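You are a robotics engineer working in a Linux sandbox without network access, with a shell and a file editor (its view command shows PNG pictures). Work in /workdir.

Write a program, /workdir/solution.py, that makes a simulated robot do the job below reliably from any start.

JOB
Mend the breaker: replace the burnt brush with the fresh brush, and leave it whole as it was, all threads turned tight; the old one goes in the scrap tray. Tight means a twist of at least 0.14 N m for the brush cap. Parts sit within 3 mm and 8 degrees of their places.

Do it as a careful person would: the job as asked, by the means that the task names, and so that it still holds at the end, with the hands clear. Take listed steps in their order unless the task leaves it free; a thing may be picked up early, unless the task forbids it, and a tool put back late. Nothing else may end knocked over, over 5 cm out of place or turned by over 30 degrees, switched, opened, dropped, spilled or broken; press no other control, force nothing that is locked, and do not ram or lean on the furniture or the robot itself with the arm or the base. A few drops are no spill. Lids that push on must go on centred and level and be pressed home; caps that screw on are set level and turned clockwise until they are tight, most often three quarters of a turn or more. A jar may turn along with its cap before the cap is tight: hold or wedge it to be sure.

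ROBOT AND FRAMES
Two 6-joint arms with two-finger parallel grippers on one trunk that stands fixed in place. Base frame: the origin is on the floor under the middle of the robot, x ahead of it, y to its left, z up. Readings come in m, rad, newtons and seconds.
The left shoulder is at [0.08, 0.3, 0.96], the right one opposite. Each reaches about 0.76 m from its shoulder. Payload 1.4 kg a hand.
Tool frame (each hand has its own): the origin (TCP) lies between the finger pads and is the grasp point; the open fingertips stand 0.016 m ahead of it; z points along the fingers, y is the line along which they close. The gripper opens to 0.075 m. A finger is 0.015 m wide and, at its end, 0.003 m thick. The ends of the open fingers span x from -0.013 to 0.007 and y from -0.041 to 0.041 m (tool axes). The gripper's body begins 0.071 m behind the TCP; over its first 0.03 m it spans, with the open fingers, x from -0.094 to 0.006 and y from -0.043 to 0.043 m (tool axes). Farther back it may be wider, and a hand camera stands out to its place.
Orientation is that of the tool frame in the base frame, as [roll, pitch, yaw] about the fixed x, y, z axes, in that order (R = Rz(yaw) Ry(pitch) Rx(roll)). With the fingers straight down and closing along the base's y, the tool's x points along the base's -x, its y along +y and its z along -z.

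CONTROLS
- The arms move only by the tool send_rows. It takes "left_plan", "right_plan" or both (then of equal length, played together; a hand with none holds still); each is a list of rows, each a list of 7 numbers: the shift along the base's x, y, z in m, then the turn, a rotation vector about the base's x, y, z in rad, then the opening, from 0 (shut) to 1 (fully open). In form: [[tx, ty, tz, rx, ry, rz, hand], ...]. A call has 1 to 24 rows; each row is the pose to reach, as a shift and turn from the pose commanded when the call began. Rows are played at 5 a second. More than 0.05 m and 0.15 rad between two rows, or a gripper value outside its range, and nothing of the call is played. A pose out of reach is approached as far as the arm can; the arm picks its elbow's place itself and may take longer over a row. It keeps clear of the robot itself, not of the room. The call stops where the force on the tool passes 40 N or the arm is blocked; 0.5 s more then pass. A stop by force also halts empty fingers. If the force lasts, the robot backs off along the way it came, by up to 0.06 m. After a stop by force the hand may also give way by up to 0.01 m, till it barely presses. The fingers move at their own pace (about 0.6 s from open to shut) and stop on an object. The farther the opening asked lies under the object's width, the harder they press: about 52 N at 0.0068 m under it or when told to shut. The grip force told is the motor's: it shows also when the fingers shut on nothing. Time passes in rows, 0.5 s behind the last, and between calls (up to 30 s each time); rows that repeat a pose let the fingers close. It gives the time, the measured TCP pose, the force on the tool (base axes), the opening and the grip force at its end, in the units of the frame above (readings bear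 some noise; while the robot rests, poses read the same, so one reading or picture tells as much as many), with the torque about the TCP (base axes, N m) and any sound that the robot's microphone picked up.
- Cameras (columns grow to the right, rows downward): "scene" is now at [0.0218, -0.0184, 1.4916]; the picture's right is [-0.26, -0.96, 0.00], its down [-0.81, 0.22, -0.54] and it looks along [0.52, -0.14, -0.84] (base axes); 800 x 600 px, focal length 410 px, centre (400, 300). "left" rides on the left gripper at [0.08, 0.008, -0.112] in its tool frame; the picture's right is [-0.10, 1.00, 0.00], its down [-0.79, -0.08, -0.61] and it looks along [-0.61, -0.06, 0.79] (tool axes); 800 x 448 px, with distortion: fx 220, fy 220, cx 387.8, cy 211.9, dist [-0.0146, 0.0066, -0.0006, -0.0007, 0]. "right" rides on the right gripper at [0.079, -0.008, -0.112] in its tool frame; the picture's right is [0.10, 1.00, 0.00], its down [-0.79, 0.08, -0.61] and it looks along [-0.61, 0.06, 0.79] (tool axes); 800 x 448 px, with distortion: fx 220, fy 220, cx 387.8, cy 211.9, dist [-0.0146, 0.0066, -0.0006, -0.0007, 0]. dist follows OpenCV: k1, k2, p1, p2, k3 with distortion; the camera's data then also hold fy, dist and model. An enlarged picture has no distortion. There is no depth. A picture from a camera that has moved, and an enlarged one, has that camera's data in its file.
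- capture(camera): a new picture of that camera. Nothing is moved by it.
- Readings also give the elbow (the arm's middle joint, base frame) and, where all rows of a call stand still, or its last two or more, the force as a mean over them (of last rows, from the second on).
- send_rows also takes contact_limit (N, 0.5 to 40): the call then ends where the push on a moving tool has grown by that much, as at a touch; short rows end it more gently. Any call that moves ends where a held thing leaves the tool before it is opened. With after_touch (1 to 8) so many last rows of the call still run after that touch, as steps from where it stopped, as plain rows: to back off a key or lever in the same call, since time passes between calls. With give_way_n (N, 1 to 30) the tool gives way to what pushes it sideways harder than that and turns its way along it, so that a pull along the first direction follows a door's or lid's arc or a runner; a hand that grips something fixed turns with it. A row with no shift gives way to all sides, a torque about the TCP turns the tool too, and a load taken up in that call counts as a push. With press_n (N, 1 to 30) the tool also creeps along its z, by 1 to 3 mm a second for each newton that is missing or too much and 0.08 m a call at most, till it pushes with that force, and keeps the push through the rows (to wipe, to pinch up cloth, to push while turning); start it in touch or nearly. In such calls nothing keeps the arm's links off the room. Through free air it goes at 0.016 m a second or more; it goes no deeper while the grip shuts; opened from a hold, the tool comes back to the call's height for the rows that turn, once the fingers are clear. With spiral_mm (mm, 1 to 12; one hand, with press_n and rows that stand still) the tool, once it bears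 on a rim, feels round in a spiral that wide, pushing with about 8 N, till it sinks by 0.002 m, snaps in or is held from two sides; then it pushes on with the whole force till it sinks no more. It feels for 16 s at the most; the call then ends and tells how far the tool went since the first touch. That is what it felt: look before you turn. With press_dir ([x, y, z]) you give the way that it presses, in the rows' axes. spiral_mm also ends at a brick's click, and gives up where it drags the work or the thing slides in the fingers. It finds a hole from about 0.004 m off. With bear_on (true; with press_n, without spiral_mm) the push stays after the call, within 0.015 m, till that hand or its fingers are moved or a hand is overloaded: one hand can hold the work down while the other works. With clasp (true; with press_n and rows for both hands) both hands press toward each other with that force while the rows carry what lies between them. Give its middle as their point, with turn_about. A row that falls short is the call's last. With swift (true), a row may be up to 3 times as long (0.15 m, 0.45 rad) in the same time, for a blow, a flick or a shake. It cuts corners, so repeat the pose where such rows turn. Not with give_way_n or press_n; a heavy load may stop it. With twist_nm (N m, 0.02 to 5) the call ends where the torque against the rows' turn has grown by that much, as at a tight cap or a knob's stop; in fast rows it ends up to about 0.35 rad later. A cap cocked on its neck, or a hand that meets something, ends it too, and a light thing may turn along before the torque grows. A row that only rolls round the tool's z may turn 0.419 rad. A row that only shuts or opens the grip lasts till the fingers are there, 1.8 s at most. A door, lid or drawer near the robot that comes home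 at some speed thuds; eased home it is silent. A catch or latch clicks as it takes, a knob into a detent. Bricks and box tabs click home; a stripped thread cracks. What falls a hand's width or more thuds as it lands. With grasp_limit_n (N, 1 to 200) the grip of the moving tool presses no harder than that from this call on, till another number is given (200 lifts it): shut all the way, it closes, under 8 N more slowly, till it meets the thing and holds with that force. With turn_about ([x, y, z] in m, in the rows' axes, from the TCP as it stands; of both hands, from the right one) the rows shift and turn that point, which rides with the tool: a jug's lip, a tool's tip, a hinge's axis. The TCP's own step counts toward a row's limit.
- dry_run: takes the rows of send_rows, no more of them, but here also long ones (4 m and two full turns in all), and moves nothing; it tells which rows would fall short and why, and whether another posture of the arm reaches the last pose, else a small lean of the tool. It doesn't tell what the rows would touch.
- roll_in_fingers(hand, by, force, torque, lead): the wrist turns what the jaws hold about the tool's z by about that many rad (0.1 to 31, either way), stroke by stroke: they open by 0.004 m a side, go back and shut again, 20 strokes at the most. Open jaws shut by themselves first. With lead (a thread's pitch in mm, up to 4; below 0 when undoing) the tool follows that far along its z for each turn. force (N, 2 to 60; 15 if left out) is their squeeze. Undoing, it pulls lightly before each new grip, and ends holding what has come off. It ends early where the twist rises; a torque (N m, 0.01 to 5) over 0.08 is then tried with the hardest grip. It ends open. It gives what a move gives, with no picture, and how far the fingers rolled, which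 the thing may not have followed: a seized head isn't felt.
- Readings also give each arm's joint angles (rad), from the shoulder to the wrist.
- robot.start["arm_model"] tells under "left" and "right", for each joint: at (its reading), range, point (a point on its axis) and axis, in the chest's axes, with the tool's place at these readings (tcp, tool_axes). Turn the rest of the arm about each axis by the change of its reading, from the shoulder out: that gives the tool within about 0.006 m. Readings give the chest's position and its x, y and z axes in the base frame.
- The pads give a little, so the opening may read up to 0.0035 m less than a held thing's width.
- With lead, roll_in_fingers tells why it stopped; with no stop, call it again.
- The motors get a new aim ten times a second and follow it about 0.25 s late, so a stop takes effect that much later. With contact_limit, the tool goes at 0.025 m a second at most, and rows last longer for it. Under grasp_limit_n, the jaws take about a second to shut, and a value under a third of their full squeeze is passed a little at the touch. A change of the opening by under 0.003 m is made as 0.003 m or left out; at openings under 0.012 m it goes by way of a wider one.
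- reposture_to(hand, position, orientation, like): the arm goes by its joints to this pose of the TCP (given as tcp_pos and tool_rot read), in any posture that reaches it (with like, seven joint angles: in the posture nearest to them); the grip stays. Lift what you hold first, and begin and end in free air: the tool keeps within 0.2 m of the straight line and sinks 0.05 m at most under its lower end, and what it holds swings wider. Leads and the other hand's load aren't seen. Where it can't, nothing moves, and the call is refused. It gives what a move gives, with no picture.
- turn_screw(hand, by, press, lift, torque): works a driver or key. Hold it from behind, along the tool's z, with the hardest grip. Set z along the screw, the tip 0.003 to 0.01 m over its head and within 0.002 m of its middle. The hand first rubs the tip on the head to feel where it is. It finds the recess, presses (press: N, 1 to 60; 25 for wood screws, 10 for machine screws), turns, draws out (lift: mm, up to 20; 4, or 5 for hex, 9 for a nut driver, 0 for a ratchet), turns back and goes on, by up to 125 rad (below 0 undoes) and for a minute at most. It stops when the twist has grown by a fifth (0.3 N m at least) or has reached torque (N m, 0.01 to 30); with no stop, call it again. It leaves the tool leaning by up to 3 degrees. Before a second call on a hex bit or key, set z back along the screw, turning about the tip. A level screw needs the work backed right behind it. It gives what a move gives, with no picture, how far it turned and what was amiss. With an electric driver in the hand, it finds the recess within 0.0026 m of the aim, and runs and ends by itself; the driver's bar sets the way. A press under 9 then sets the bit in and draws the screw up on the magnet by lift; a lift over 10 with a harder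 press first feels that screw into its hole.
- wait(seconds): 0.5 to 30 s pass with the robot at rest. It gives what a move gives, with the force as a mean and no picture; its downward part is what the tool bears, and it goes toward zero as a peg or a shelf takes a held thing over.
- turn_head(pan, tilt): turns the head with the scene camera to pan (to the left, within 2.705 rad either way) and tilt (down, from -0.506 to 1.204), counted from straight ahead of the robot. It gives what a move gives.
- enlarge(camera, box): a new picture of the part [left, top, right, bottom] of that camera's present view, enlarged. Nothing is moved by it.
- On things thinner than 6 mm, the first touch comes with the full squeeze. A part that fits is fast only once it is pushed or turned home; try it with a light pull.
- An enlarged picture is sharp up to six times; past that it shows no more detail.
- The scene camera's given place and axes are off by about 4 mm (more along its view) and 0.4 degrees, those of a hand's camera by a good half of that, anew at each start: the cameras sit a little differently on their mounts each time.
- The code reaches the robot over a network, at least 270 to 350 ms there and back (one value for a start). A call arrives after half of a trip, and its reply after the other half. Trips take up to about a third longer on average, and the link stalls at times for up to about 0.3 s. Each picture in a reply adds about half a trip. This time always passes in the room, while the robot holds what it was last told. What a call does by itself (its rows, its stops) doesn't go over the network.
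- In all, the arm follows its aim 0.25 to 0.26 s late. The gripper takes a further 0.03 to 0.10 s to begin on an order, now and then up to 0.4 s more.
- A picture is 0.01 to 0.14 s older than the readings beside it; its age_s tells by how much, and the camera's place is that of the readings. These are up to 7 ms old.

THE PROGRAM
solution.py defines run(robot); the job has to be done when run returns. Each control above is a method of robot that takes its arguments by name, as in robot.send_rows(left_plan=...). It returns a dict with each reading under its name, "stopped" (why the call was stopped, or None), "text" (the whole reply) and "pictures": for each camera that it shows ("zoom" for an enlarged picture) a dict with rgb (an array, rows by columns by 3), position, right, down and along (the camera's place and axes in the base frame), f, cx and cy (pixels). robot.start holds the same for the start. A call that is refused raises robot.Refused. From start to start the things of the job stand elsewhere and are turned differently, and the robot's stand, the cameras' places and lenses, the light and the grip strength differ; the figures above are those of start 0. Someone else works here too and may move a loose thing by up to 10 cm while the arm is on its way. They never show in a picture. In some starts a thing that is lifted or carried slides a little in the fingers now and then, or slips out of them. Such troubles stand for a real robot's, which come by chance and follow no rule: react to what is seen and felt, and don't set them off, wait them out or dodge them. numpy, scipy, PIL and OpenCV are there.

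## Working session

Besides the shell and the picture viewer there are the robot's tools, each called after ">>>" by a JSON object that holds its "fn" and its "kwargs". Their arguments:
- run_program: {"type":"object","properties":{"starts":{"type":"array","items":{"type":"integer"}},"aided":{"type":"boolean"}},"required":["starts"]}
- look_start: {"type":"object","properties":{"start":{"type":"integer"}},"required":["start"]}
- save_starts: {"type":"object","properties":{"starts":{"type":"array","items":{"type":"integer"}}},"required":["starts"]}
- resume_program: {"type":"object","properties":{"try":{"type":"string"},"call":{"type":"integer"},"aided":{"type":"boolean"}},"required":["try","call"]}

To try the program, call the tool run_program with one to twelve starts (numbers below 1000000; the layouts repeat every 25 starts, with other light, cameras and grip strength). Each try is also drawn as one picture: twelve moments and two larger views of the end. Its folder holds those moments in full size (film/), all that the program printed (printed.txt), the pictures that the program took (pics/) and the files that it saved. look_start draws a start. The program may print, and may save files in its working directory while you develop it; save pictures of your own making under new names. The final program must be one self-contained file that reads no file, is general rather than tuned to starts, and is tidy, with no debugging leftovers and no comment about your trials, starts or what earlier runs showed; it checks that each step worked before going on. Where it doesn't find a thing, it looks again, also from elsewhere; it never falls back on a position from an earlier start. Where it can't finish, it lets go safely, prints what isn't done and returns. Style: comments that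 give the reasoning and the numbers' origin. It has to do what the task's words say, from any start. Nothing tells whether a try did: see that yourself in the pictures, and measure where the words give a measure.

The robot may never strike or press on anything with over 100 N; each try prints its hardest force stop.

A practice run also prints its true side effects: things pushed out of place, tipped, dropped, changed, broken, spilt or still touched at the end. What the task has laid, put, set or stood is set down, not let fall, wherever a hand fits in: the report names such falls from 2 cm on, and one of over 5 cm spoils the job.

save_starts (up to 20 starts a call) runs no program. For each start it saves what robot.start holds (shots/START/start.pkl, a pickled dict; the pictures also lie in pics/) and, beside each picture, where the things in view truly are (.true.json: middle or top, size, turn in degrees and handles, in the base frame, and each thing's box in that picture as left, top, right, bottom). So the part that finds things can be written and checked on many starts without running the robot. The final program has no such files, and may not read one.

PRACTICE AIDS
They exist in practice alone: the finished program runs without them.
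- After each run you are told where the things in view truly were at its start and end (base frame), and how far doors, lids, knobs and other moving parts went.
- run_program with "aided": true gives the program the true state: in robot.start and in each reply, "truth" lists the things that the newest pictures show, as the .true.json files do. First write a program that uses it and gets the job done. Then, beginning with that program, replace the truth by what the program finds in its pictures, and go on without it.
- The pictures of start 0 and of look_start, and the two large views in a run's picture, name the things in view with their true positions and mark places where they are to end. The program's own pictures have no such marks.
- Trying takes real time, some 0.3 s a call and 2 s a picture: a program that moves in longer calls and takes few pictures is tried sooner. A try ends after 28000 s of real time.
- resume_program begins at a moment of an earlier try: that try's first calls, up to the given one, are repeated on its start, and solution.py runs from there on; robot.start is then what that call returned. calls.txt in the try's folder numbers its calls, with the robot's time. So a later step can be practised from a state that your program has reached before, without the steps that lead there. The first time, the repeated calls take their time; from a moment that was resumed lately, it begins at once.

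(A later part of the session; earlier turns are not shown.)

```bash
cd /workdir && ls && wc -l src/*.py && cat mk.sh && cat body_full.py && cat body_drop.py
```

```text
__pycache__
ba.py
body.py
body_drop.py
body_full.py
cams.pkl
col.py
conv.py
crop.py
dev.py
ed.py
errm.py
errm2.py
fit3.py
fit4.py
fitdims.py
fitdims2.py
fitfing.py
fitfing2.py
fitfing3.py
harness.py
harness_v2.py
kin.py
lag.py
lag2.py
lib0.py
mk.sh
o1.txt
off.py
pics
rect.py
runs
scan.py
sheet.py
shots
solution.py
src
src_v1
src_v2
start0
t1.py
t2.py
t3.py
t4.py
t5.py
t6.py
t_blk.py
t_est.py
t_sur.py
t_tray.py
tmp.png
tmp0.png
tmp1.png
tmp2.png
tmp3.png
tmp4.png
tmp5.png
tmp6.png
tri.py
v
x_arm.py
  116 src/a_geom.py
  213 src/b_fit.py
  157 src/c_shapes.py
  268 src/d_arm.py
   79 src/e_look.py
  245 src/f_bench.py
  393 src/g_hands.py
  229 src/h_job.py
    6 src/z_run.py
 1706 total
cat src/*.py harness.py body.py > solution.py
def run(robot):
    job=Job(begin(robot))
    report(job,job.mend())
DROPS = {}
STEP = ['']
_att2 = Job.attempt
def att2(job, step): STEP[0] = step.__name__; return _att2(job, step)
Job.attempt = att2
_send = Arm.send
def send(arm, rows, **o):
    k = STEP[0]
    if arm.held and k in DROPS and not o:
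        if DROPS[k] < len(rows):
            r = DROPS.pop(k); rows = list(rows[:r + 3]) + [rows[min(r + 2, len(rows) - 1)]] * 5
            plan = [[float(v) for v in row] + [min(1, (arm.width + 0.008) / JAWS) if r <= i < r + 3 else 0.0] for i, row in enumerate(rows)][:24]
            arm.take(arm.robot.send_rows(**{f'{arm.side}_plan': plan}))
            print('DROP', arm.held.name, 'from', (1000 * (arm.held.point() - BENCH[0].motor.point())).round())
            arm.take(arm.robot.send_rows(**{f'{arm.side}_plan': [[0.0] * 7] * 3}))
            rows = [np.zeros(6)]
        else: DROPS[k] -= len(rows)
    return _send(arm, rows, **o)
Arm.send = send
BENCH = []
def run(robot):
    job = Job(begin(robot)); BENCH.append(job.bench)
    rng = np.random.default_rng(int(np.asarray(robot.start['pictures']['scene']['rgb']).sum()) + SEED)
    for s in WHICH: DROPS[s] = int(rng.integers(3, 34))
    undone = job.mend()
    say('UNDONE' if undone else 'ALL DONE', [s.__name__ for s in undone], SPY.n, SPY.clock)
    say(*[l[:110].rstrip() + '\n' for l in open('log.txt') if any(k in l for k in ('TROUBLE', 'NOT FOUND')) and 'slipped' not in l][:4], end='')
SEED = 0
WHICH = ['take_the_cover_off', 'unscrew_the_cap', 'scrap_the_burnt_brush', 'fit_the_fresh_brush', 'screw_the_cap_on', 'press_the_cover_on']
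```

```bash
cd /workdir && cat src/a*.py src/b*.py src/c*.py
```

```text
from collections import namedtuple
from contextlib import suppress
from itertools import islice, product, takewhile

import cv2
import numpy as np
from scipy.ndimage import gaussian_filter1d, map_coordinates
from scipy.spatial.transform import Rotation

MM = 0.001
DEG = np.pi / 180
UP = np.array([0.0, 0.0, 1.0])


class Trouble(Exception):
    """A step did not work out; the text says what was seen or felt."""


# ---------------------------------------------------------------- poses (4 x 4 matrices)

def pose(p=(0, 0, 0), R=None):
    T = np.eye(4)
    T[:3, 3] = p
    if R is not None:
        T[:3, :3] = R
    return T


def rot(v):
    return cv2.Rodrigues(np.array(v, float))[0]


def rotvec(R):
    return Rotation.from_matrix(R).as_rotvec()


def from_axes(axes):
    """The true rotation nearest to three rounded axes."""
    return Rotation.from_matrix(np.array(axes, float).T).as_matrix()


def inv(T):
    return pose(-T[:3, :3].T @ T[:3, 3], T[:3, :3].T)


def apply(T, P):
    return np.asarray(P, float) @ T[:3, :3].T + T[:3, 3]


def nudged(T, x):
    """T shifted by x[:3] and turned about its own origin by x[3:], both in the outer axes."""
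    return pose(T[:3, 3] + x[:3], rot(x[3:6]) @ T[:3, :3])


def gap(T, goal):
    """The nudge that takes T to goal."""
    return np.r_[goal[:3, 3] - T[:3, 3], rotvec(goal[:3, :3] @ T[:3, :3].T)]


def raised(T, dz):
    return pose(UP * dz) @ T


def turned(T, centre, angle):
    """T turned about the plumb line through centre."""
    return upright(centre, angle) @ pose(-np.asarray(centre)) @ T


def line(T, goal, step):
    """Evenly spaced poses after T up to goal; a turn counts as in a row's limits."""
    d = gap(T, goal)
    n = int(np.ceil(max(stride(d) / step, 1e-9)))
    return [nudged(T, d * (i + 1) / n) for i in range(n)]


def stride(d):
    return max(norm(d[:3]), norm(d[3:]) * 0.3)


def eased(length, step):
    """Shares of a way, one a row, that start and end softly: an abrupt stop leaves the arm ringing."""
    n = int(np.ceil(max(1.5 * length / step, np.sqrt(length / 0.003), 1e-9)))
    t = np.arange(1, n + 1) / n
    return t * t * (3 - 2 * t)


def upright(p, yaw=0.0):
    return pose(p, rot(UP * yaw))


def yaw_of(T):
    return np.arctan2(T[1, 0], T[0, 0])


def tilt_of(T):
    return np.arccos(np.clip(T[2, 2], -1, 1))


def norm(v):
    return float(np.linalg.norm(v))


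def wrap(a, period=2 * np.pi):
    return (a + period / 2) % period - period / 2


def tool_axes(heading, lean):
    """Fingers down, then leaning by `lean` toward `heading`; the jaws close level."""
    return rot(UP * heading) @ rot([0, -lean, 0]) @ np.diag([-1.0, 1.0, -1.0])


def spread(x, y, z, rx, ry, rz):
    """How far a pose may be off (one sigma), given in mm and degrees."""
    return np.array([x * MM, y * MM, z * MM, rx * DEG, ry * DEG, rz * DEG])


# ---------------------------------------------------------------- fitting outlines to pictures

# A part's outline is sought as a step in a mix of log(R, G, B): brightness and colour cast
# only add constants to these, so the steps keep their size under any light.
RED, TEAL, WOOD, BRASS = (1, -1, 0), (-1, 0, 1), (1, 0, -1), (0.6, 0.4, -1)
DARK, BRIGHT, WHITE, GREY = (-0.3, -0.4, -0.3), (0.3, 0.4, 0.3), (1, 0, 0), (0.8, -1.6, 0.8)
GLARE = (0.15, 0.2, 0.15)
# Each cue has three mixes, of which the strongest counts: glossy parts change with the view,
# and pale ones lose their colour in a strong light.
CUES = {
    'red': [RED, RED, GLARE], 'teal': [TEAL] * 3, 'wood': [WOOD, WOOD, GLARE], 'brass': [BRASS, BRASS, GLARE],
    'white': [WHITE] * 3, 'dark': [DARK] * 3,
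    'steel': [BRIGHT, GREY, GREY], 'black': [DARK, GREY, GREY], 'glossy': [DARK, BRIGHT, GREY],
}


def box(x, y, z):
    return np.array([(a, b, c) for a in x for b in y for c in z], float)


def lathe(profile, n=48):
    """Corners of a round solid about z, from its (radius, height) pairs."""
    a = np.arange(n) * 2 * np.pi / n
    return np.vstack([np.c_[r * np.cos(a), r * np.sin(a), np.full(n, z)] for r, z in profile])


def placed(T, parts):
    """A shape is a list of convex parts (corners, cue), the nearest first; cue None only hides."""
    return [(apply(T, V), cue) for V, cue in parts]


def hiding(parts):
    return [(V, None) for V, _ in parts]


class View:
    """An undistorted picture and the pose at which its camera was read."""

    def __init__(self, pic):
        rgb = np.asarray(pic['rgb'])
        self.f, self.c = float(pic['f']), np.array([pic['cx'], pic['cy']], float)
        if pic.get('dist') is not None and np.any(pic['dist']):
            K = np.array([[self.f, 0, self.c[0] - 0.5], [0, self.f, self.c[1] - 0.5], [0, 0, 1]])
            rgb = cv2.undistort(rgb, K, np.array(pic['dist'], float))
        self.rgb = rgb.astype(np.float32)
        self.log = np.log(cv2.GaussianBlur(self.rgb, (0, 0), 0.8) + 12)
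        self.read = pose(pic['position'], from_axes([pic['right'], pic['down'], pic['along']]))
        self.size = np.array(rgb.shape[1::-1])

    def project(self, P):
        """Pixels of points given in the camera's own frame."""
        return self.f * P[..., :2] / np.maximum(P[..., 2:], 0.01) + self.c

    def window(self, point, times):
        """The box to enlarge round a point that is given in the camera's own frame."""
        half = self.size / (2 * times)
        middle = np.clip(self.project(point), half, self.size - half)
        return [int(v) for v in np.r_[middle - half, middle + half]]


def sample(img, uv):
    """Bilinear look-up; pixel centres lie at half numbers."""
    flat = (uv.reshape(-1, 2) - 0.5).T[::-1]
    out = [map_coordinates(img[..., k], flat, order=1, mode='nearest') for k in range(3)]
    return np.stack(out, -1).reshape(uv.shape[:-1] + (3,))


class Outline:
    """Points along the visible outline of parts (in the camera's frame), tied to their corners."""

    def __init__(self, view, parts, step=6.0, margin=4):
        self.view = view
        hidden = np.zeros(view.size[::-1], np.uint8)
        rows, first = [np.zeros((0, 15))], 0
        for k, (V, cue) in enumerate(parts):
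            far = V[V[:, 2].argmax()]
            if far[2] > 0.02:
                if V[:, 2].min() < 0.015:       # a part that reaches behind the camera only hides
                    V, cue = far + (V - far) / np.maximum((far[2] - V[:, 2:]) / (far[2] - 0.015), 1), None
                uv = view.project(V)
                hull = cv2.convexHull(uv.astype(np.float32), returnPoints=False).ravel()
                if cue and len(hull) > 2:
                    rows.append(self._walk(uv, V[:, 2], hull, first, k, cue, step, hidden))
                corners = np.clip(uv[hull] - 0.5, -30000, 30000).round().astype(np.int32)
                cv2.fillConvexPoly(hidden, corners, 1)
                cv2.polylines(hidden, [corners], True, 1, 2 * margin)
            first += len(V)
        rows = np.vstack(rows)
        self.a, self.b, self.part = rows[:, :3].T.astype(int)
        self.t, self.normal, self.cue = rows[:, 3:4], rows[:, 4:6], rows[:, 6:].reshape(-1, 3, 3)
        # How far off a right edge may be found: half a pixel, and 0.2 mm for the shapes' faults.
        self.blur = np.hypot(0.5, view.f * 0.2 * MM / np.vstack([V for V, _ in parts])[self.a, 2])

    def _walk(self, uv, depth, hull, first, k, cue, step, hidden):
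        nxt = np.roll(hull, -1)
        d = uv[nxt] - uv[hull]
        length = np.hypot(*d.T) + 1e-9
        ends = np.cumsum(length)
        s = np.arange(step / 2, min(ends[-1], 20000), step)
        i = np.searchsorted(ends, s)
        t = 1 - (ends[i] - s) / length[i]
        p = uv[hull[i]] + d[i] * t[:, None]
        n = d[i][:, ::-1] * [1, -1] / length[i, None]
        n *= np.sign(((p - uv[hull].mean(0)) * n).sum(1))[:, None]
        ok = ((p > 5) & (p < self.view.size - 5)).all(1)
        ok[ok] = hidden[p[ok, 1].astype(int), p[ok, 0].astype(int)] == 0
        t = t * depth[hull[i]] / (t * depth[hull[i]] + (1 - t) * depth[nxt[i]])     # undoes the perspective
        return np.c_[hull[i] + first, nxt[i] + first, np.full(len(s), k), t, n,
                     np.tile(np.ravel(CUES[cue]), (len(s), 1))][ok]

    def pixels(self, parts):
        V = np.vstack([V for V, _ in parts])
        return self.view.project(V[self.a] * (1 - self.t) + V[self.b] * self.t)

    def seek(self, uv, reach):
        """For each point the way along its normal to the best edge within reach, and its contrast."""
        s = np.arange(-reach - 5, reach + 5.01, 0.5)
        line = uv[:, None] + s[:, None] * self.normal[:, None]
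        along = self.normal[:, None, ::-1] * [1.5, -1.5]
        rgb = sum(sample(self.view.rgb, line + k * along) for k in (-1, 0, 1)) / 3
        log = np.log(gaussian_filter1d(rgb, 1.0, axis=1) + 12)
        drop = -6 * gaussian_filter1d(log, 2.4, axis=1, order=1)
        drop = np.einsum('nsc,nkc->nsk', drop, self.cue).max(2)
        peak = (drop >= np.roll(drop, 1, 1)) & (drop >= np.roll(drop, -1, 1)) & (abs(s) <= reach)
        score = np.tanh(drop / 0.25) * peak * np.exp(-0.5 * (s / (1.2 * reach)) ** 2)
        j = np.clip(score.argmax(1), 10, len(s) - 11)
        rows = np.arange(len(uv))[:, None]
        # The log shifts an edge toward its dark side, so the fine place is taken from the plain
        # colours: the steepest point of the change from the inner to the outer colour.
        near = rgb[rows, j[:, None] + np.arange(-10, 11)]
        change = near[:, 14:17].mean(1) - near[:, 4:7].mean(1)
        slope = gaussian_filter1d((near * change[:, None]).sum(2), 1.6, axis=1, order=1)
        m = 7 + slope[:, 7:14].argmax(1)
        lo, mid, hi = slope[rows, m[:, None] + [-1, 0, 1]].T
        fine = m - 10 + np.clip(0.5 * (lo - hi) / np.minimum(lo - 2 * mid + hi, -1e-6), -1, 1)
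        return s[j] + 0.5 * fine, (drop * (score > 0))[rows[:, 0], j]


class Fit:
    """Moves the numbers x of model(x), a list of parts for each view, till the outlines match.

    spread is how far x may lie from zero (one sigma). share is the part of the outline that
    found its edge, spread_left what doubt remains.
    """

    def __init__(self, views, model, spread, start=None):
        self.views, self.model, self.spread = views, model, np.asarray(spread, float)
        self.x = np.zeros(len(self.spread)) if start is None else np.array(start, float)
        self.share, self.count, self.spread_left = 0.0, 0, self.spread

    def _linear(self, step):
        parts = self.model(self.x)
        lines = [Outline(v, p, step) for v, p in zip(self.views, parts)]
        uv = [o.pixels(p) for o, p in zip(lines, parts)]
        moved = [self.model(self.x + 1e-3 * e) for e in np.diag(self.spread)]
        J = [np.stack([o.pixels(m[k]) - uv[k] for m in moved], -1) / (1e-3 * self.spread)
             for k, o in enumerate(lines)]
        return lines, uv, J

    def search(self, widths=(32, 22, 15, 10, 7, 5), tries=700, seed=0):
        """Coarse stage: an ever narrower random search for the best inside-outside contrast."""
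        rng = np.random.default_rng(seed)
        cov = np.diag(self.spread ** 2)
        for width in widths:
            lines, uv, J = self._linear(14.0)
            if sum(map(len, uv)) < 8:
                break
            soft = [cv2.GaussianBlur(v.log, (0, 0), width / 3) for v in self.views]
            dx = np.zeros(len(self.x))
            for _ in range(2):
                trial = dx + rng.standard_normal((tries, len(dx))) @ np.linalg.cholesky(cov).T
                score = -0.4 * (((self.x + trial) / self.spread) ** 2).sum(1)
                for o, p, j, img in zip(lines, uv, J, soft):
                    at = p + np.einsum('nij,tj->tni', j, trial)
                    ends = [np.clip(at + k * 0.6 * width * o.normal, 0, o.view.size - 1).astype(int)
                            for k in (-1, 1)]
                    inner, outer = [img[e[..., 1], e[..., 0]] for e in ends]
                    contrast = np.einsum('tnc,nkc->tnk', inner - outer, o.cue).max(2)
                    score += np.tanh(contrast / 0.3).sum(1)
                best = trial[np.argsort(-score)[:tries // 12]]
                dx = best.mean(0)
                cov = 0.3 * cov + np.atleast_2d(np.cov(best.T))
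            self.x = self.x + dx
        return self

    def refine(self, reaches=(10, 7, 5, 3, 3)):
        """Fine stage: least squares on the found edges, with outliers weighed down."""
        prior = np.diag(self.spread ** -2.0)
        for reach in reaches:
            lines, uv, J = self._linear(5.0)
            if sum(map(len, uv)) < 8:
                self.share, self.count = 0.0, 0
                break
            found = [o.seek(p, reach) if len(p) else (np.zeros(0),) * 2 for o, p in zip(lines, uv)]
            way, contrast = [np.concatenate(c) for c in zip(*found)]
            A = np.vstack([np.einsum('ni,nij->nj', o.normal, j) for o, j in zip(lines, J)])
            trust = np.clip(contrast / 0.12 - 0.3, 0, 1)
            blur = np.concatenate([o.blur for o in lines])
            dx = np.zeros(len(self.x))
            for scale in np.geomspace(reach, reach / 5, 6):
                # Neighbouring points err together: about eight count as one.
                w = trust / (1 + ((way - A @ dx) / np.maximum(scale, 1.2 * blur)) ** 2) ** 2 / (8 * blur ** 2)
                H = (A.T * w) @ A + prior
                dx = np.linalg.solve(H, (A.T * w) @ way - prior @ self.x)
            self.x = self.x + dx
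            self.lines, self.left = lines, way - A @ dx
            self.good = (abs(self.left) < 2.4 * blur) & (trust > 0.3)
            self.share, self.count = float(self.good.mean()), int(self.good.sum())
            self.cov = np.linalg.inv(H)
            self.spread_left = np.sqrt(np.diag(self.cov))
        return self


# ---------------------------------------------------------------- the things' shapes

# All sizes are in metres and were measured by fitting these outlines to close-up pictures.
# The motor's frame lies on the table under the brush holder, x along the motor away from its
# shaft. Every loose part has its frame in the middle of its foot.
TABLE = 0.74


def lying(profile):
    """A round solid about the motor's axis, from its (radius, x) pairs."""
    return lathe(profile) @ np.array([[0, 0, -1.0], [0, 1, 0], [1, 0, 0]]) + [0, 0, 0.058]


def brick(length, width, low, high):
    return box([-length / 2, length / 2], [-width / 2, width / 2], [low, high])


def rounded(length, width, radius, heights):
    ring = lathe([(radius, z) for z in heights], 24) @ rot(UP * 7.5 * DEG)
    return ring + np.sign(ring) * [length / 2 - radius, width / 2 - radius, 0]


def above(shape, z):
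    """What shows of a shape that is sunk that deep in something."""
    return [(np.maximum(V, [-1, -1, z]), cue) for V, cue in shape if V[:, 2].max() > z]


def facing(shape, eye):
    """Parts that are stacked along z, in the order in which they hide each other from the point eye."""
    return sorted(shape, key=lambda part: abs(np.clip(eye[2], part[0][:, 2].min(), part[0][:, 2].max()) - eye[2]))


MOTOR = [
    (brick(0.018, 0.011, 0.122, 0.122), 'dark'),                                # slot
    (lathe([(0.013, 0.1115), (0.013, 0.121), (0.012, 0.122)]), 'brass'),        # holder
    (lathe([(0.0206, 0.111), (0.0275, 0.106), (0.0275, 0.093)]), None),         # boss
    (box([-0.1152, -0.0548], [-0.0152, 0.0152], [0.1049]), 'white'),            # label
    (box([-0.031, -0.007], [-0.054, 0.054], [0.01, 0.047]), None),              # chocks
    (box([-0.122, -0.097], [-0.054, 0.054], [0.01, 0.047]), None),
    (lying([(0.046, -0.137), (0.046, -0.128)]), None),                          # seams
    (lying([(0.046, -0.044), (0.046, -0.03)]), None),
    (lying([(0.046, -0.13), (0.046, -0.04)]), 'teal'),                          # housing
    (lying([(0.044, -0.034), (0.044, 0.0256), (0.04, 0.038), (0.03, 0.044)]), 'teal'),
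    (lying([(0.049, -0.1446), (0.049, -0.1369)]), 'white'),                     # flange
    (box([-0.1393, 0.0437], [-0.062, 0.062], [0, 0.0096]), 'wood'),             # cradle
]
BLOCK = [(brick(0.052, 0.0442, 0, 0.0134), 'wood')]
# The tray's walls mirror the mat, so only its rim is sought.
TRAY = [(rounded(0.1085, 0.088, 0.009, [0.028]), 'steel'), (rounded(0.1085, 0.088, 0.009, [0, 0.028]), None)]
# The last part of these two is the bore, which shows when they have fallen over.
COVER = [(lathe([(0.0258, 0), (0.0251, 0.0372), (0.0225, 0.04)]), 'red'), (lathe([(0.0225, -1e-4)]), 'glossy')]
CAP = [(lathe([(0.0155, 0.03)]), 'glossy'), (lathe([(0.017, 0), (0.017, 0.027)]), 'black'),
       (lathe([(0.0135, -1e-4)]), 'glossy')]


def brush(head_cue):
    return [(brick(0.0164, 0.0096, 0.0437, 0.0437), 'glossy'),
            (brick(0.0164, 0.0096, 0.0317, 0.0437), head_cue),
            (brick(0.014, 0.008, 0.023, 0.0317), None),                         # spring
            (brick(0.017, 0.01, 0, 0.022), 'black')]


# Heights over the table at which the parts' feet sit, and the holder's mouth.
COVER_SEAT, CAP_SEAT, BRUSH_SEAT, MOUTH = 0.106, 0.111, 0.092, 0.122
BLOCK_SEAT, TRAY_FLOOR = 0.003, 0.004


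JAWS = 0.075
PADS = 0.009        # the fingers pinch this far ahead of the TCP, 7 mm behind their tips
# Sections of a finger in the tool frame, measured from its pad: tip, knee and root.
FINGER = [box([0.0065, -0.006], [0, 0.0029], [0.016]), box([0.0063, -0.033], [0, 0.0076], [-0.0103]),
          box([0.006, -0.073], [0, 0.0285], [-0.06])]
PALM = box([-0.094, 0.006], [-0.065, 0.065], [-0.11, -0.06])
HAND_CAMERA = box([0.055, 0.11], [-0.03, 0.03], [-0.135, -0.09])
WRIST = box([-0.04, 0.04], [-0.04, 0.04], [-0.22, -0.14])


def both_fingers(corners, width):
    return [(corners + [0, width / 2, 0]) * [1, side, 1] for side in (1, -1)]


def hand_shape(width):
    tip, knee, root = FINGER
    return [(V, None) for V in both_fingers(np.r_[tip, knee], width)
            + both_fingers(np.r_[knee, root], width) + [PALM]]


def finger_edges(width):
    """The outer edges of the fingers' front faces; the inner edges shine, so they are hidden."""
    tip, knee, root = [V[:2] for V in FINGER]
    inner = np.array([tip[0] - UP * 1.5 * MM, root[0], root[0] + [0, MM, 0]])
    seam = np.array([knee[0], knee[1] - [0, MM, 0], knee[0] - UP * MM])
    parts = [(inner, None), (seam, None), (np.r_[tip, knee], 'black'), (np.r_[knee, root], 'black')]
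    return [(V, cue) for corners, cue in parts for V in both_fingers(corners, width)]


def hand_points(width):
    """Points all over the hand, for keeping it clear of things."""
    tip, knee, root = FINGER
    finger = np.vstack([a + (b - a) * t for a, b in ((tip, knee), (knee, root)) for t in (0, 0.33, 0.67)])
    solids = [box(*np.linspace(V.min(0), V.max(0), n).T) for V, n in ((PALM, 5), (HAND_CAMERA, 3), (WRIST, 3))]
    return np.vstack(both_fingers(finger, width) + solids)


class Thing:
    """A shape, its colour from afar and where it is believed to be; lost, if that is in doubt."""

    def __init__(self, name, shape, colour=None, T=pose([5, 0, 0])):
        self.name, self.shape, self.colour, self.T, self.lost = name, shape, colour, T, True
        self.low = np.array([V.min(0) for V, _ in shape])
        self.high = np.array([V.max(0) for V, _ in shape])
        self.height = self.high[:, 2].max()
        self.corners = box(*np.c_[self.low.min(0), self.high.max(0)])

    def point(self, height=0.0):
        return apply(self.T, UP * height)

    def top(self):
        return apply(self.T, self.corners)[:, 2].max()

    def distance(self, P):
        """How near the points P come to the boxes round its parts."""
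        P = apply(inv(self.T), np.atleast_2d(P))[:, None]
        return float(np.linalg.norm(np.maximum(np.maximum(self.low - P, P - self.high), 0), axis=2).min())


class Part(Thing):
    """A thing to handle: how high it sits on the motor and is pinched, and its widths in the jaws."""

    def __init__(self, name, shape, colour, seat, grip, widths):
        super().__init__(name, shape, colour)
        self.seat, self.grip, self.widths, self.is_round = seat, grip, widths, len(widths) == 1
        # A brush gives the pads little to hold, so it gets the full squeeze.
        self.squeeze = 40 if self.is_round else 200
        self.gape = min(JAWS, widths[0] + 0.02)

    def fills(self, opening):
        return any(abs(opening - width) < 3.5 * MM for width in self.widths)

    def attitudes(self):
        """The ways in which it can come to rest: standing, lying or on its head."""
        eighths = [rot(UP * 45 * DEG * k) for k in range(8)]
        on_side = rot([np.pi / 2, 0, 0])
        if self.is_round:
            return [rot(UP * yaw_of(self.T)), on_side @ on_side] + [R @ on_side for R in eighths]
        return eighths[:4] + [R @ on_side @ face for R in eighths for face in eighths[:3:2]]

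    def resting(self, point, R):
        """Its pose when it touches the table, turned by R, with its middle over the point."""
        lowest = min((V @ R[2]).min() for V, _ in self.shape)
        return pose([*(point - R[:, 2] * self.height / 2)[:2], TABLE - lowest], R)


def stands(T):
    return tilt_of(T) < 20 * DEG
```

```bash
cd /workdir && cat src/d*.py src/e*.py
```

```text
# ---------------------------------------------------------------- the arms

LONGEST_ROW = 0.043     # a row may take 0.05 m and 0.15 rad
# Friction lets each joint trail its aim by this much, and it takes about PRESLIDE of travel to
# build that lag up; both were measured by reversing small moves in free air.
LAG = np.array([0.27, 0.58, 0.56, 0.45, 0.42, 0.40]) * DEG
PRESLIDE = 0.2 * DEG
GEAR_PLAY = 0.15 * DEG


class Chain:
    """An arm's joints as the robot itself reckons them."""

    def __init__(self, start, side):
        model = start['arm_model'][side]
        real = [i for i, (low, high) in enumerate(model['range']) if high > low]
        chest = pose(start['chest position'], from_axes(start['chest axes']))
        self.home = np.array(model['at'])[real]
        self.low, self.high = np.array(model['range'])[real].T
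        self.points = apply(chest, model['point'])[real]
        axes = np.array(model['axis'])[real] @ chest[:3, :3].T
        self.axes = axes / np.linalg.norm(axes, axis=1, keepdims=True)
        self.tool = chest @ pose(model['tcp'], from_axes(model['tool_axes']))

    def forward(self, q):
        """The tool's pose, its Jacobian and a point on each joint."""
        T, axes, points = np.eye(4), np.zeros((6, 3)), np.zeros((6, 3))
        for i, (axis, point) in enumerate(zip(self.axes, self.points)):
            axes[i], points[i] = T[:3, :3] @ axis, apply(T, point)
            R = rot(axis * (q[i] - self.home[i]))
            T = T @ pose(point - R @ point, R)
        T = T @ self.tool
        return T, np.c_[np.cross(axes, T[:3, 3] - points), axes].T, points

    def solve(self, goal, q):
        """Joint angles for goal, sought from q, and by how much they miss it."""
        weight = np.array([1, 1, 1, 0.2, 0.2, 0.2])
        for _ in range(30):
            T, J, _ = self.forward(q)
            miss, J = gap(T, goal) * weight, J * weight[:, None]
            if norm(miss) < 1e-5:
                break
            dq = np.linalg.solve(J.T @ J + 2e-5 * np.eye(6), J.T @ miss)
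            q = np.clip(q + dq * min(1, 0.4 / max(abs(dq).max(), 1e-9)), self.low, self.high)
        return q, norm(miss)


class Errors:
    """A Kalman filter on why the tool is not where it is read.

    Its state has six numbers each for the joints' zeros, their sag under the arm's weight, their
    gear play, the arm's base, and a rest that fades as the arm moves on.
    """
    REST = spread(0.8, 0.8, 0.8, 0.17, 0.17, 0.12)

    def __init__(self, chain):
        self.chain, self.play = chain, np.zeros(6)
        self.x = np.zeros(30)
        self.x[12] = -0.8 * GEAR_PLAY       # no weight holds the base joint to one side of its play
        self.P = np.diag(np.r_[np.array([1, 1.5, 1.5, 4, 2, 3]) * DEG, [1 * DEG] * 6, [0.06 * DEG] * 6,
                               spread(25, 15, 10, 0.7, 0.7, 1), self.REST] ** 2)
        # However large the joints' errors, the fingertips lie within a centimetre or so.
        F = self.effect(chain.home)[:3]
        self.P -= self.P @ F.T @ np.linalg.solve(F @ self.P @ F.T + np.eye(3) * 0.011 ** 2, F @ self.P)

    def effect(self, q):
        """The matrix from the state to the nudge from the read to the true tool."""
        T, J, points = self.chain.forward(q)
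        # Rough link masses in kg: only the way the load changes with posture matters.
        links = [(1, 1.2, (points[1] + points[2]) / 2), (2, 1.0, (points[2] + points[3]) / 2),
                 (3, 0.4, points[4]), (5, 0.8, (points[5] + T[:3, 3]) / 2)]
        load = sum((np.arange(6) <= last) * mass * ((c - points)[:, 0] * J[4] - (c - points)[:, 1] * J[3])
                   for last, mass, c in links)
        base = np.eye(6)
        base[:3, 3:] = np.cross(np.eye(3), T[:3, 3] - points[0]).T
        return np.c_[J, J * load, J * self.play, base, np.eye(6)]

    def moved(self, dq):
        self.play = np.clip(self.play + dq / GEAR_PLAY, -1, 1)
        keep = np.r_[np.ones(24), [np.exp(-norm(dq) / 0.5 - min(norm(dq), 0.02))] * 6]
        self.x *= keep
        self.P *= np.outer(keep, keep)
        self.P[24:, 24:] += np.diag(self.REST ** 2 * (1 - keep[24:] ** 2))

    def belief(self, q):
        """The nudge and its covariance, with a little room for the outlines' own faults."""
        F = self.effect(q)
        return F @ self.x, F @ self.P @ F.T + np.diag(spread(0.2, 0.2, 0.2, 0.06, 0.06, 0.06) ** 2)

    def learn(self, q, mean, cov):
        """Takes over what a picture has made of belief(q)."""
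        before, doubt = self.belief(q)
        gain = np.linalg.solve(doubt, self.effect(q) @ self.P).T
        self.x += gain @ (mean - before)
        self.P -= gain @ (doubt - cov) @ gain.T
        self.P = (self.P + self.P.T) / 2


class Arm:
    """Moves a hand by its true pose, and keeps track of the thing in it."""

    def __init__(self, robot, side):
        self.robot, self.side = robot, side
        self.chain = Chain(robot.start, side)
        self.errors = Errors(self.chain)
        self.q, self.lag = self.chain.home, np.zeros(6)
        self.held, self.hold, self.snapped = None, np.eye(4), False
        self.take(robot.start)
        self.opening, self.sign = self.width, 1 if side == 'left' else -1
        self.lens = View(robot.start['pictures'][side])
        self.given_mount = self.mount = inv(self.read) @ self.lens.read
        self.knows_itself = False

    def take(self, reply):
        def get(name):
            return np.array(reply[f'{self.side}_{name}'], float)

        self.force, self.torque = get('wrist_force'), get('wrist_torque')
        self.width = float(get('gripper_width'))
        self.snapped = self.snapped or 'snap' in reply['text']
        self.stands_at(pose(get('tcp_pos'), Rotation.from_euler('xyz', get('tool_rot')).as_matrix()))

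    def stands_at(self, read):
        q = self.chain.solve(read, self.q)[0]
        self.errors.moved(q - self.q)
        self.read, self.q, self.lag = read, q, self.lag + self.q - q
        self.update()

    def update(self):
        self.T = nudged(self.read, self.errors.effect(self.q) @ self.errors.x)
        if self.held:
            self.held.T = self.T @ self.hold

    @property
    def eye(self):
        return self.T @ self.mount

    def joints_for(self, goal, q):
        """Joint readings that put the true tool at goal, and by how much they miss it."""
        for _ in range(2):
            q, miss = self.chain.solve(nudged(goal, -self.errors.effect(q) @ self.errors.x), q)
        return q, miss

    def ease(self, q):
        """How far a posture is from the arm's limits.

        Ease 1 leaves 15 degrees at each joint and the elbow bent by 55: straighter, it moves
        half a degree and more for each millimetre, and fine work gets hard.
        """
        room = np.minimum(q - self.chain.low, self.chain.high - q).min()
        J = self.chain.forward(q)[1] * [[1], [1], [1], [0.2], [0.2], [0.2]]
        return min(room / (15 * DEG), np.linalg.svd(J)[1][-1] / 0.045)

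    def reaches(self, goal, ease=0.6):
        q, miss = self.joints_for(goal, self.chain.home)
        return miss < 1e-4 and self.ease(q) > ease

    def send(self, rows, **options):
        rows = [[float(v) for v in row] + [float(np.clip(self.opening / JAWS, 0, 1))] for row in rows]
        reply = self.robot.send_rows(**{f'{self.side}_plan': rows}, **options)
        self.take(reply)
        if self.held and not self.held.fills(self.width):
            part, self.held, self.lag = self.held, None, np.zeros(6)
            part.lost = True
            raise Trouble(f'the {part.name} has slipped out of the fingers')
        return reply['stopped']

    def play(self, path, free=True, **options):
        """Plays joint angles, one set a row, leading each joint by its lag. Returns why it stopped."""
        last, lead = self.q, np.clip(self.lag, -LAG, LAG)
        aims = [self.chain.forward(self.q + self.lag)[0]]
        for q in path:
            lead += (LAG * np.sign(q - last) - lead) * (1 - np.exp(-abs(q - last) / PRESLIDE))
            aims += line(aims[-1], self.chain.forward(q + lead)[0], LONGEST_ROW)
            last = q
        for k in range(0, len(aims) - 1, 24):
            rows = [gap(aims[k], aim) for aim in aims[k:k + 25]]
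            stopped = self.send(rows[1:], **options)
            if stopped:
                # The robot takes its aim back along the rows, to where the tool has got.
                way = np.linspace(rows[:-1], rows[1:], 10).reshape(-1, 6)
                along = (way - gap(aims[k], self.read)) @ (rows[-1] * [1, 1, 1, 0.003, 0.003, 0.003])
                aim = nudged(aims[k], way[abs(along).argmin()])
                self.lag = (self.chain.solve(aim, self.q)[0] - self.q) * ('measured' not in stopped)
                return stopped
        self.lag = last + lead - self.q
        if free:
            self.lag = (self.lag + lead) / 2    # what is left over is made up by the next move
        return None

    def follow(self, goals, **options):
        """Plays true tool poses, one a row."""
        path = [self.q]
        for goal in goals:
            q, miss = self.joints_for(goal, path[-1])
            if miss > 2 * MM:
                raise Trouble(f'the {self.side} arm is at the end of its reach')
            path.append(q)
        return self.play(path[1:], **options)

    def move(self, goal, step=0.03):
        """A straight move through free air."""
        d = gap(self.T, goal)
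        self.unhindered(self.follow([nudged(self.T, d * t) for t in eased(stride(d), step)]))

    def arc(self, q, to):
        """The true tool poses of a move that turns all joints evenly."""
        path = np.linspace(q, to, 2 + int(abs(to - q).max() / (2.5 * DEG)))
        return [nudged(self.chain.forward(q)[0], self.errors.effect(q) @ self.errors.x) for q in path]

    def swing(self, to):
        """Turns all joints evenly; unlike a straight line, this stays within reach."""
        poses = self.arc(self.q, to)
        length = max(stride(gap(a, b)) for a, b in zip(poses, poses[1:])) * (len(poses) - 1)
        self.unhindered(self.play([self.q + (to - self.q) * t for t in eased(length, 0.03)]))

    def unhindered(self, stopped):
        if stopped:
            raise Trouble(f'the {self.side} arm {stopped}')

    def settle(self, goal, within=1.0 * MM):
        """Creeps up on goal; each step lands about a millimetre off, so it may take several."""
        self.move(goal)
        for _ in range(7):
            d = gap(self.T, goal)
            if norm(d[:3]) < within and norm(d[3:]) < 0.6 * DEG * within / MM:
                break
            self.move(goal)

    def jaws(self, opening, force=None):
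        """Opens or shuts the fingers where they stand."""
        self.opening = opening
        options = {} if force is None else {'grasp_limit_n': force}
        for _ in range(4):
            before = self.width
            if self.send([np.zeros(6)], **options):
                self.lag = np.zeros(6)
            if abs(self.width - opening) < 1.5 * MM or abs(self.width - before) < 0.5 * MM:
                break

    def picture(self, at=None, times=2.0):
        """The hand camera's view, enlarged round the point at, once the arm has come to rest."""
        for _ in range(4):
            if at is None:
                picture = self.robot.capture(camera=self.side)['pictures'][self.side]
            else:
                corners = self.lens.window(apply(inv(self.eye), at), times)
                picture = self.robot.enlarge(camera=self.side, box=corners)['pictures']['zoom']
            view, before = View(picture), self.read
            self.stands_at(view.read @ inv(self.given_mount))
            if stride(gap(before, self.read)) < 1.5 * MM:
                break
        return view

    def find_fingers(self):
        """Finds how the camera really sits on the hand; two openings give the fingers' distance."""
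        views, edges = [], []
        for opening in (0.02, JAWS):
            self.jaws(opening)
            views.append(self.picture(apply(self.T, UP * -0.005), 3.6))
            edges.append(finger_edges(self.width))
        fit = Fit(views, lambda x: [placed(inv(pose(x) @ self.given_mount), e) for e in edges], [2.5 * MM] * 3)
        if fit.search((20, 14, 10, 7, 5, 4)).refine((6, 4, 3, 3)).share < 0.7:
            return False
        self.mount = pose(fit.x) @ self.given_mount
        return True


# ---------------------------------------------------------------- looking with a hand's camera

def nearest_first(things, motor, camera):
    """Sorts things so that each comes before those that it can hide."""
    def depth(thing):
        eye, middle = apply(inv(motor.T), [camera[:3, 3], thing.point()])[:, :2]
        edge = np.clip(middle, motor.corners[0, :2], motor.corners[-1, :2])
        behind_motor = (eye - edge) @ (middle - edge) < 0
        return 1 if thing is motor else 2 * behind_motor, norm(middle - eye) - 2 * thing.top()

    return sorted(things, key=depth)


class Sight:
    """One picture, fitted with the tool's pose and the poses of the loose things.

    loose maps things to their spread; a held thing's is in tool axes, about the pads.
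    The motor is the landmark; all other things only hide what lies behind them.
    """

    def __init__(self, arm, view, bench, loose, shaken=0.0):
        self.arm, self.motor, self.loose = arm, bench.motor, loose
        self.mean, cov = arm.errors.belief(arm.q)
        self.root = np.linalg.cholesky(cov + np.diag(Errors.REST * shaken) ** 2)
        self.hand = Thing('hand', hand_shape(arm.width), T=arm.T)
        others = nearest_first([t for t in bench.things if t is not arm.held], self.motor, arm.eye)
        # A dark part has no outline against the dark slot, so the slot is blanked out behind it.
        held = [Thing('slot', MOTOR[:1], T=self.motor.T), arm.held] if arm.held else []
        self.order = held + [self.hand] + others
        shapes = [bench.showing(t, t.T, arm.eye) for t in self.order]
        self.shapes = [s if t is self.motor or t in loose else hiding(s) for t, s in zip(self.order, shapes)]
        self.owner = np.repeat(np.arange(len(shapes)), [len(s) for s in shapes])
        self.fit = Fit([view], self.model, np.ones(6 + 6 * len(loose)))

    def poses(self, u):
        arm = self.arm
        tool = nudged(arm.read, self.mean + self.root @ u[:6])
        found = {self.hand: tool, arm.held: tool @ arm.hold}
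        for (thing, sigma), x in zip(self.loose.items(), u[6:].reshape(-1, 6)):
            if thing is arm.held:
                found[thing] = tool @ nudged(pose(UP * PADS), sigma * x) @ pose(UP * -PADS) @ arm.hold
            else:
                found[thing] = nudged(thing.T, sigma * x)
        return found

    def model(self, u):
        found = self.poses(u)
        back = inv(found[self.hand] @ self.arm.mount)
        return [sum((placed(back @ found.get(t, t.T), s) for t, s in zip(self.order, self.shapes)), [])]

    def tally(self, thing):
        """How many points of a thing's outline are in view, and the share that found an edge."""
        if not self.fit.count:
            return 0, 0.0
        good = self.fit.good[self.owner[self.fit.lines[0].part] == self.order.index(thing)]
        return len(good), float(good.mean()) if len(good) else 0.0

    def quality(self):
        """The poorest share among the outlines: about 0.9 for a right fit, under 0.5 for a wrong one.

        From low beside it the motor shows little but its dark side, so then it counts for less.
        """
        count, share = self.tally(self.motor)
        shares = [share if count >= 10 else 0.0 for count, share in map(self.tally, self.loose)]
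        aside = self.loose and norm((self.arm.T[:3, 3] - self.motor.point())[:2]) > 0.05
        return min(shares + [share + 0.25 + 20 / (count + 1) if aside else share * (count > 60)])

    def accept(self):
        arm, u = self.arm, self.fit.x
        found = self.poses(u)
        arm.errors.learn(arm.q, self.mean + self.root @ u[:6],
                         self.root @ self.fit.cov[:6, :6] @ self.root.T)
        for thing in self.loose:
            thing.T = found[thing]
        if arm.held:
            arm.hold = inv(found[self.hand]) @ found[arm.held]
        arm.update()
```

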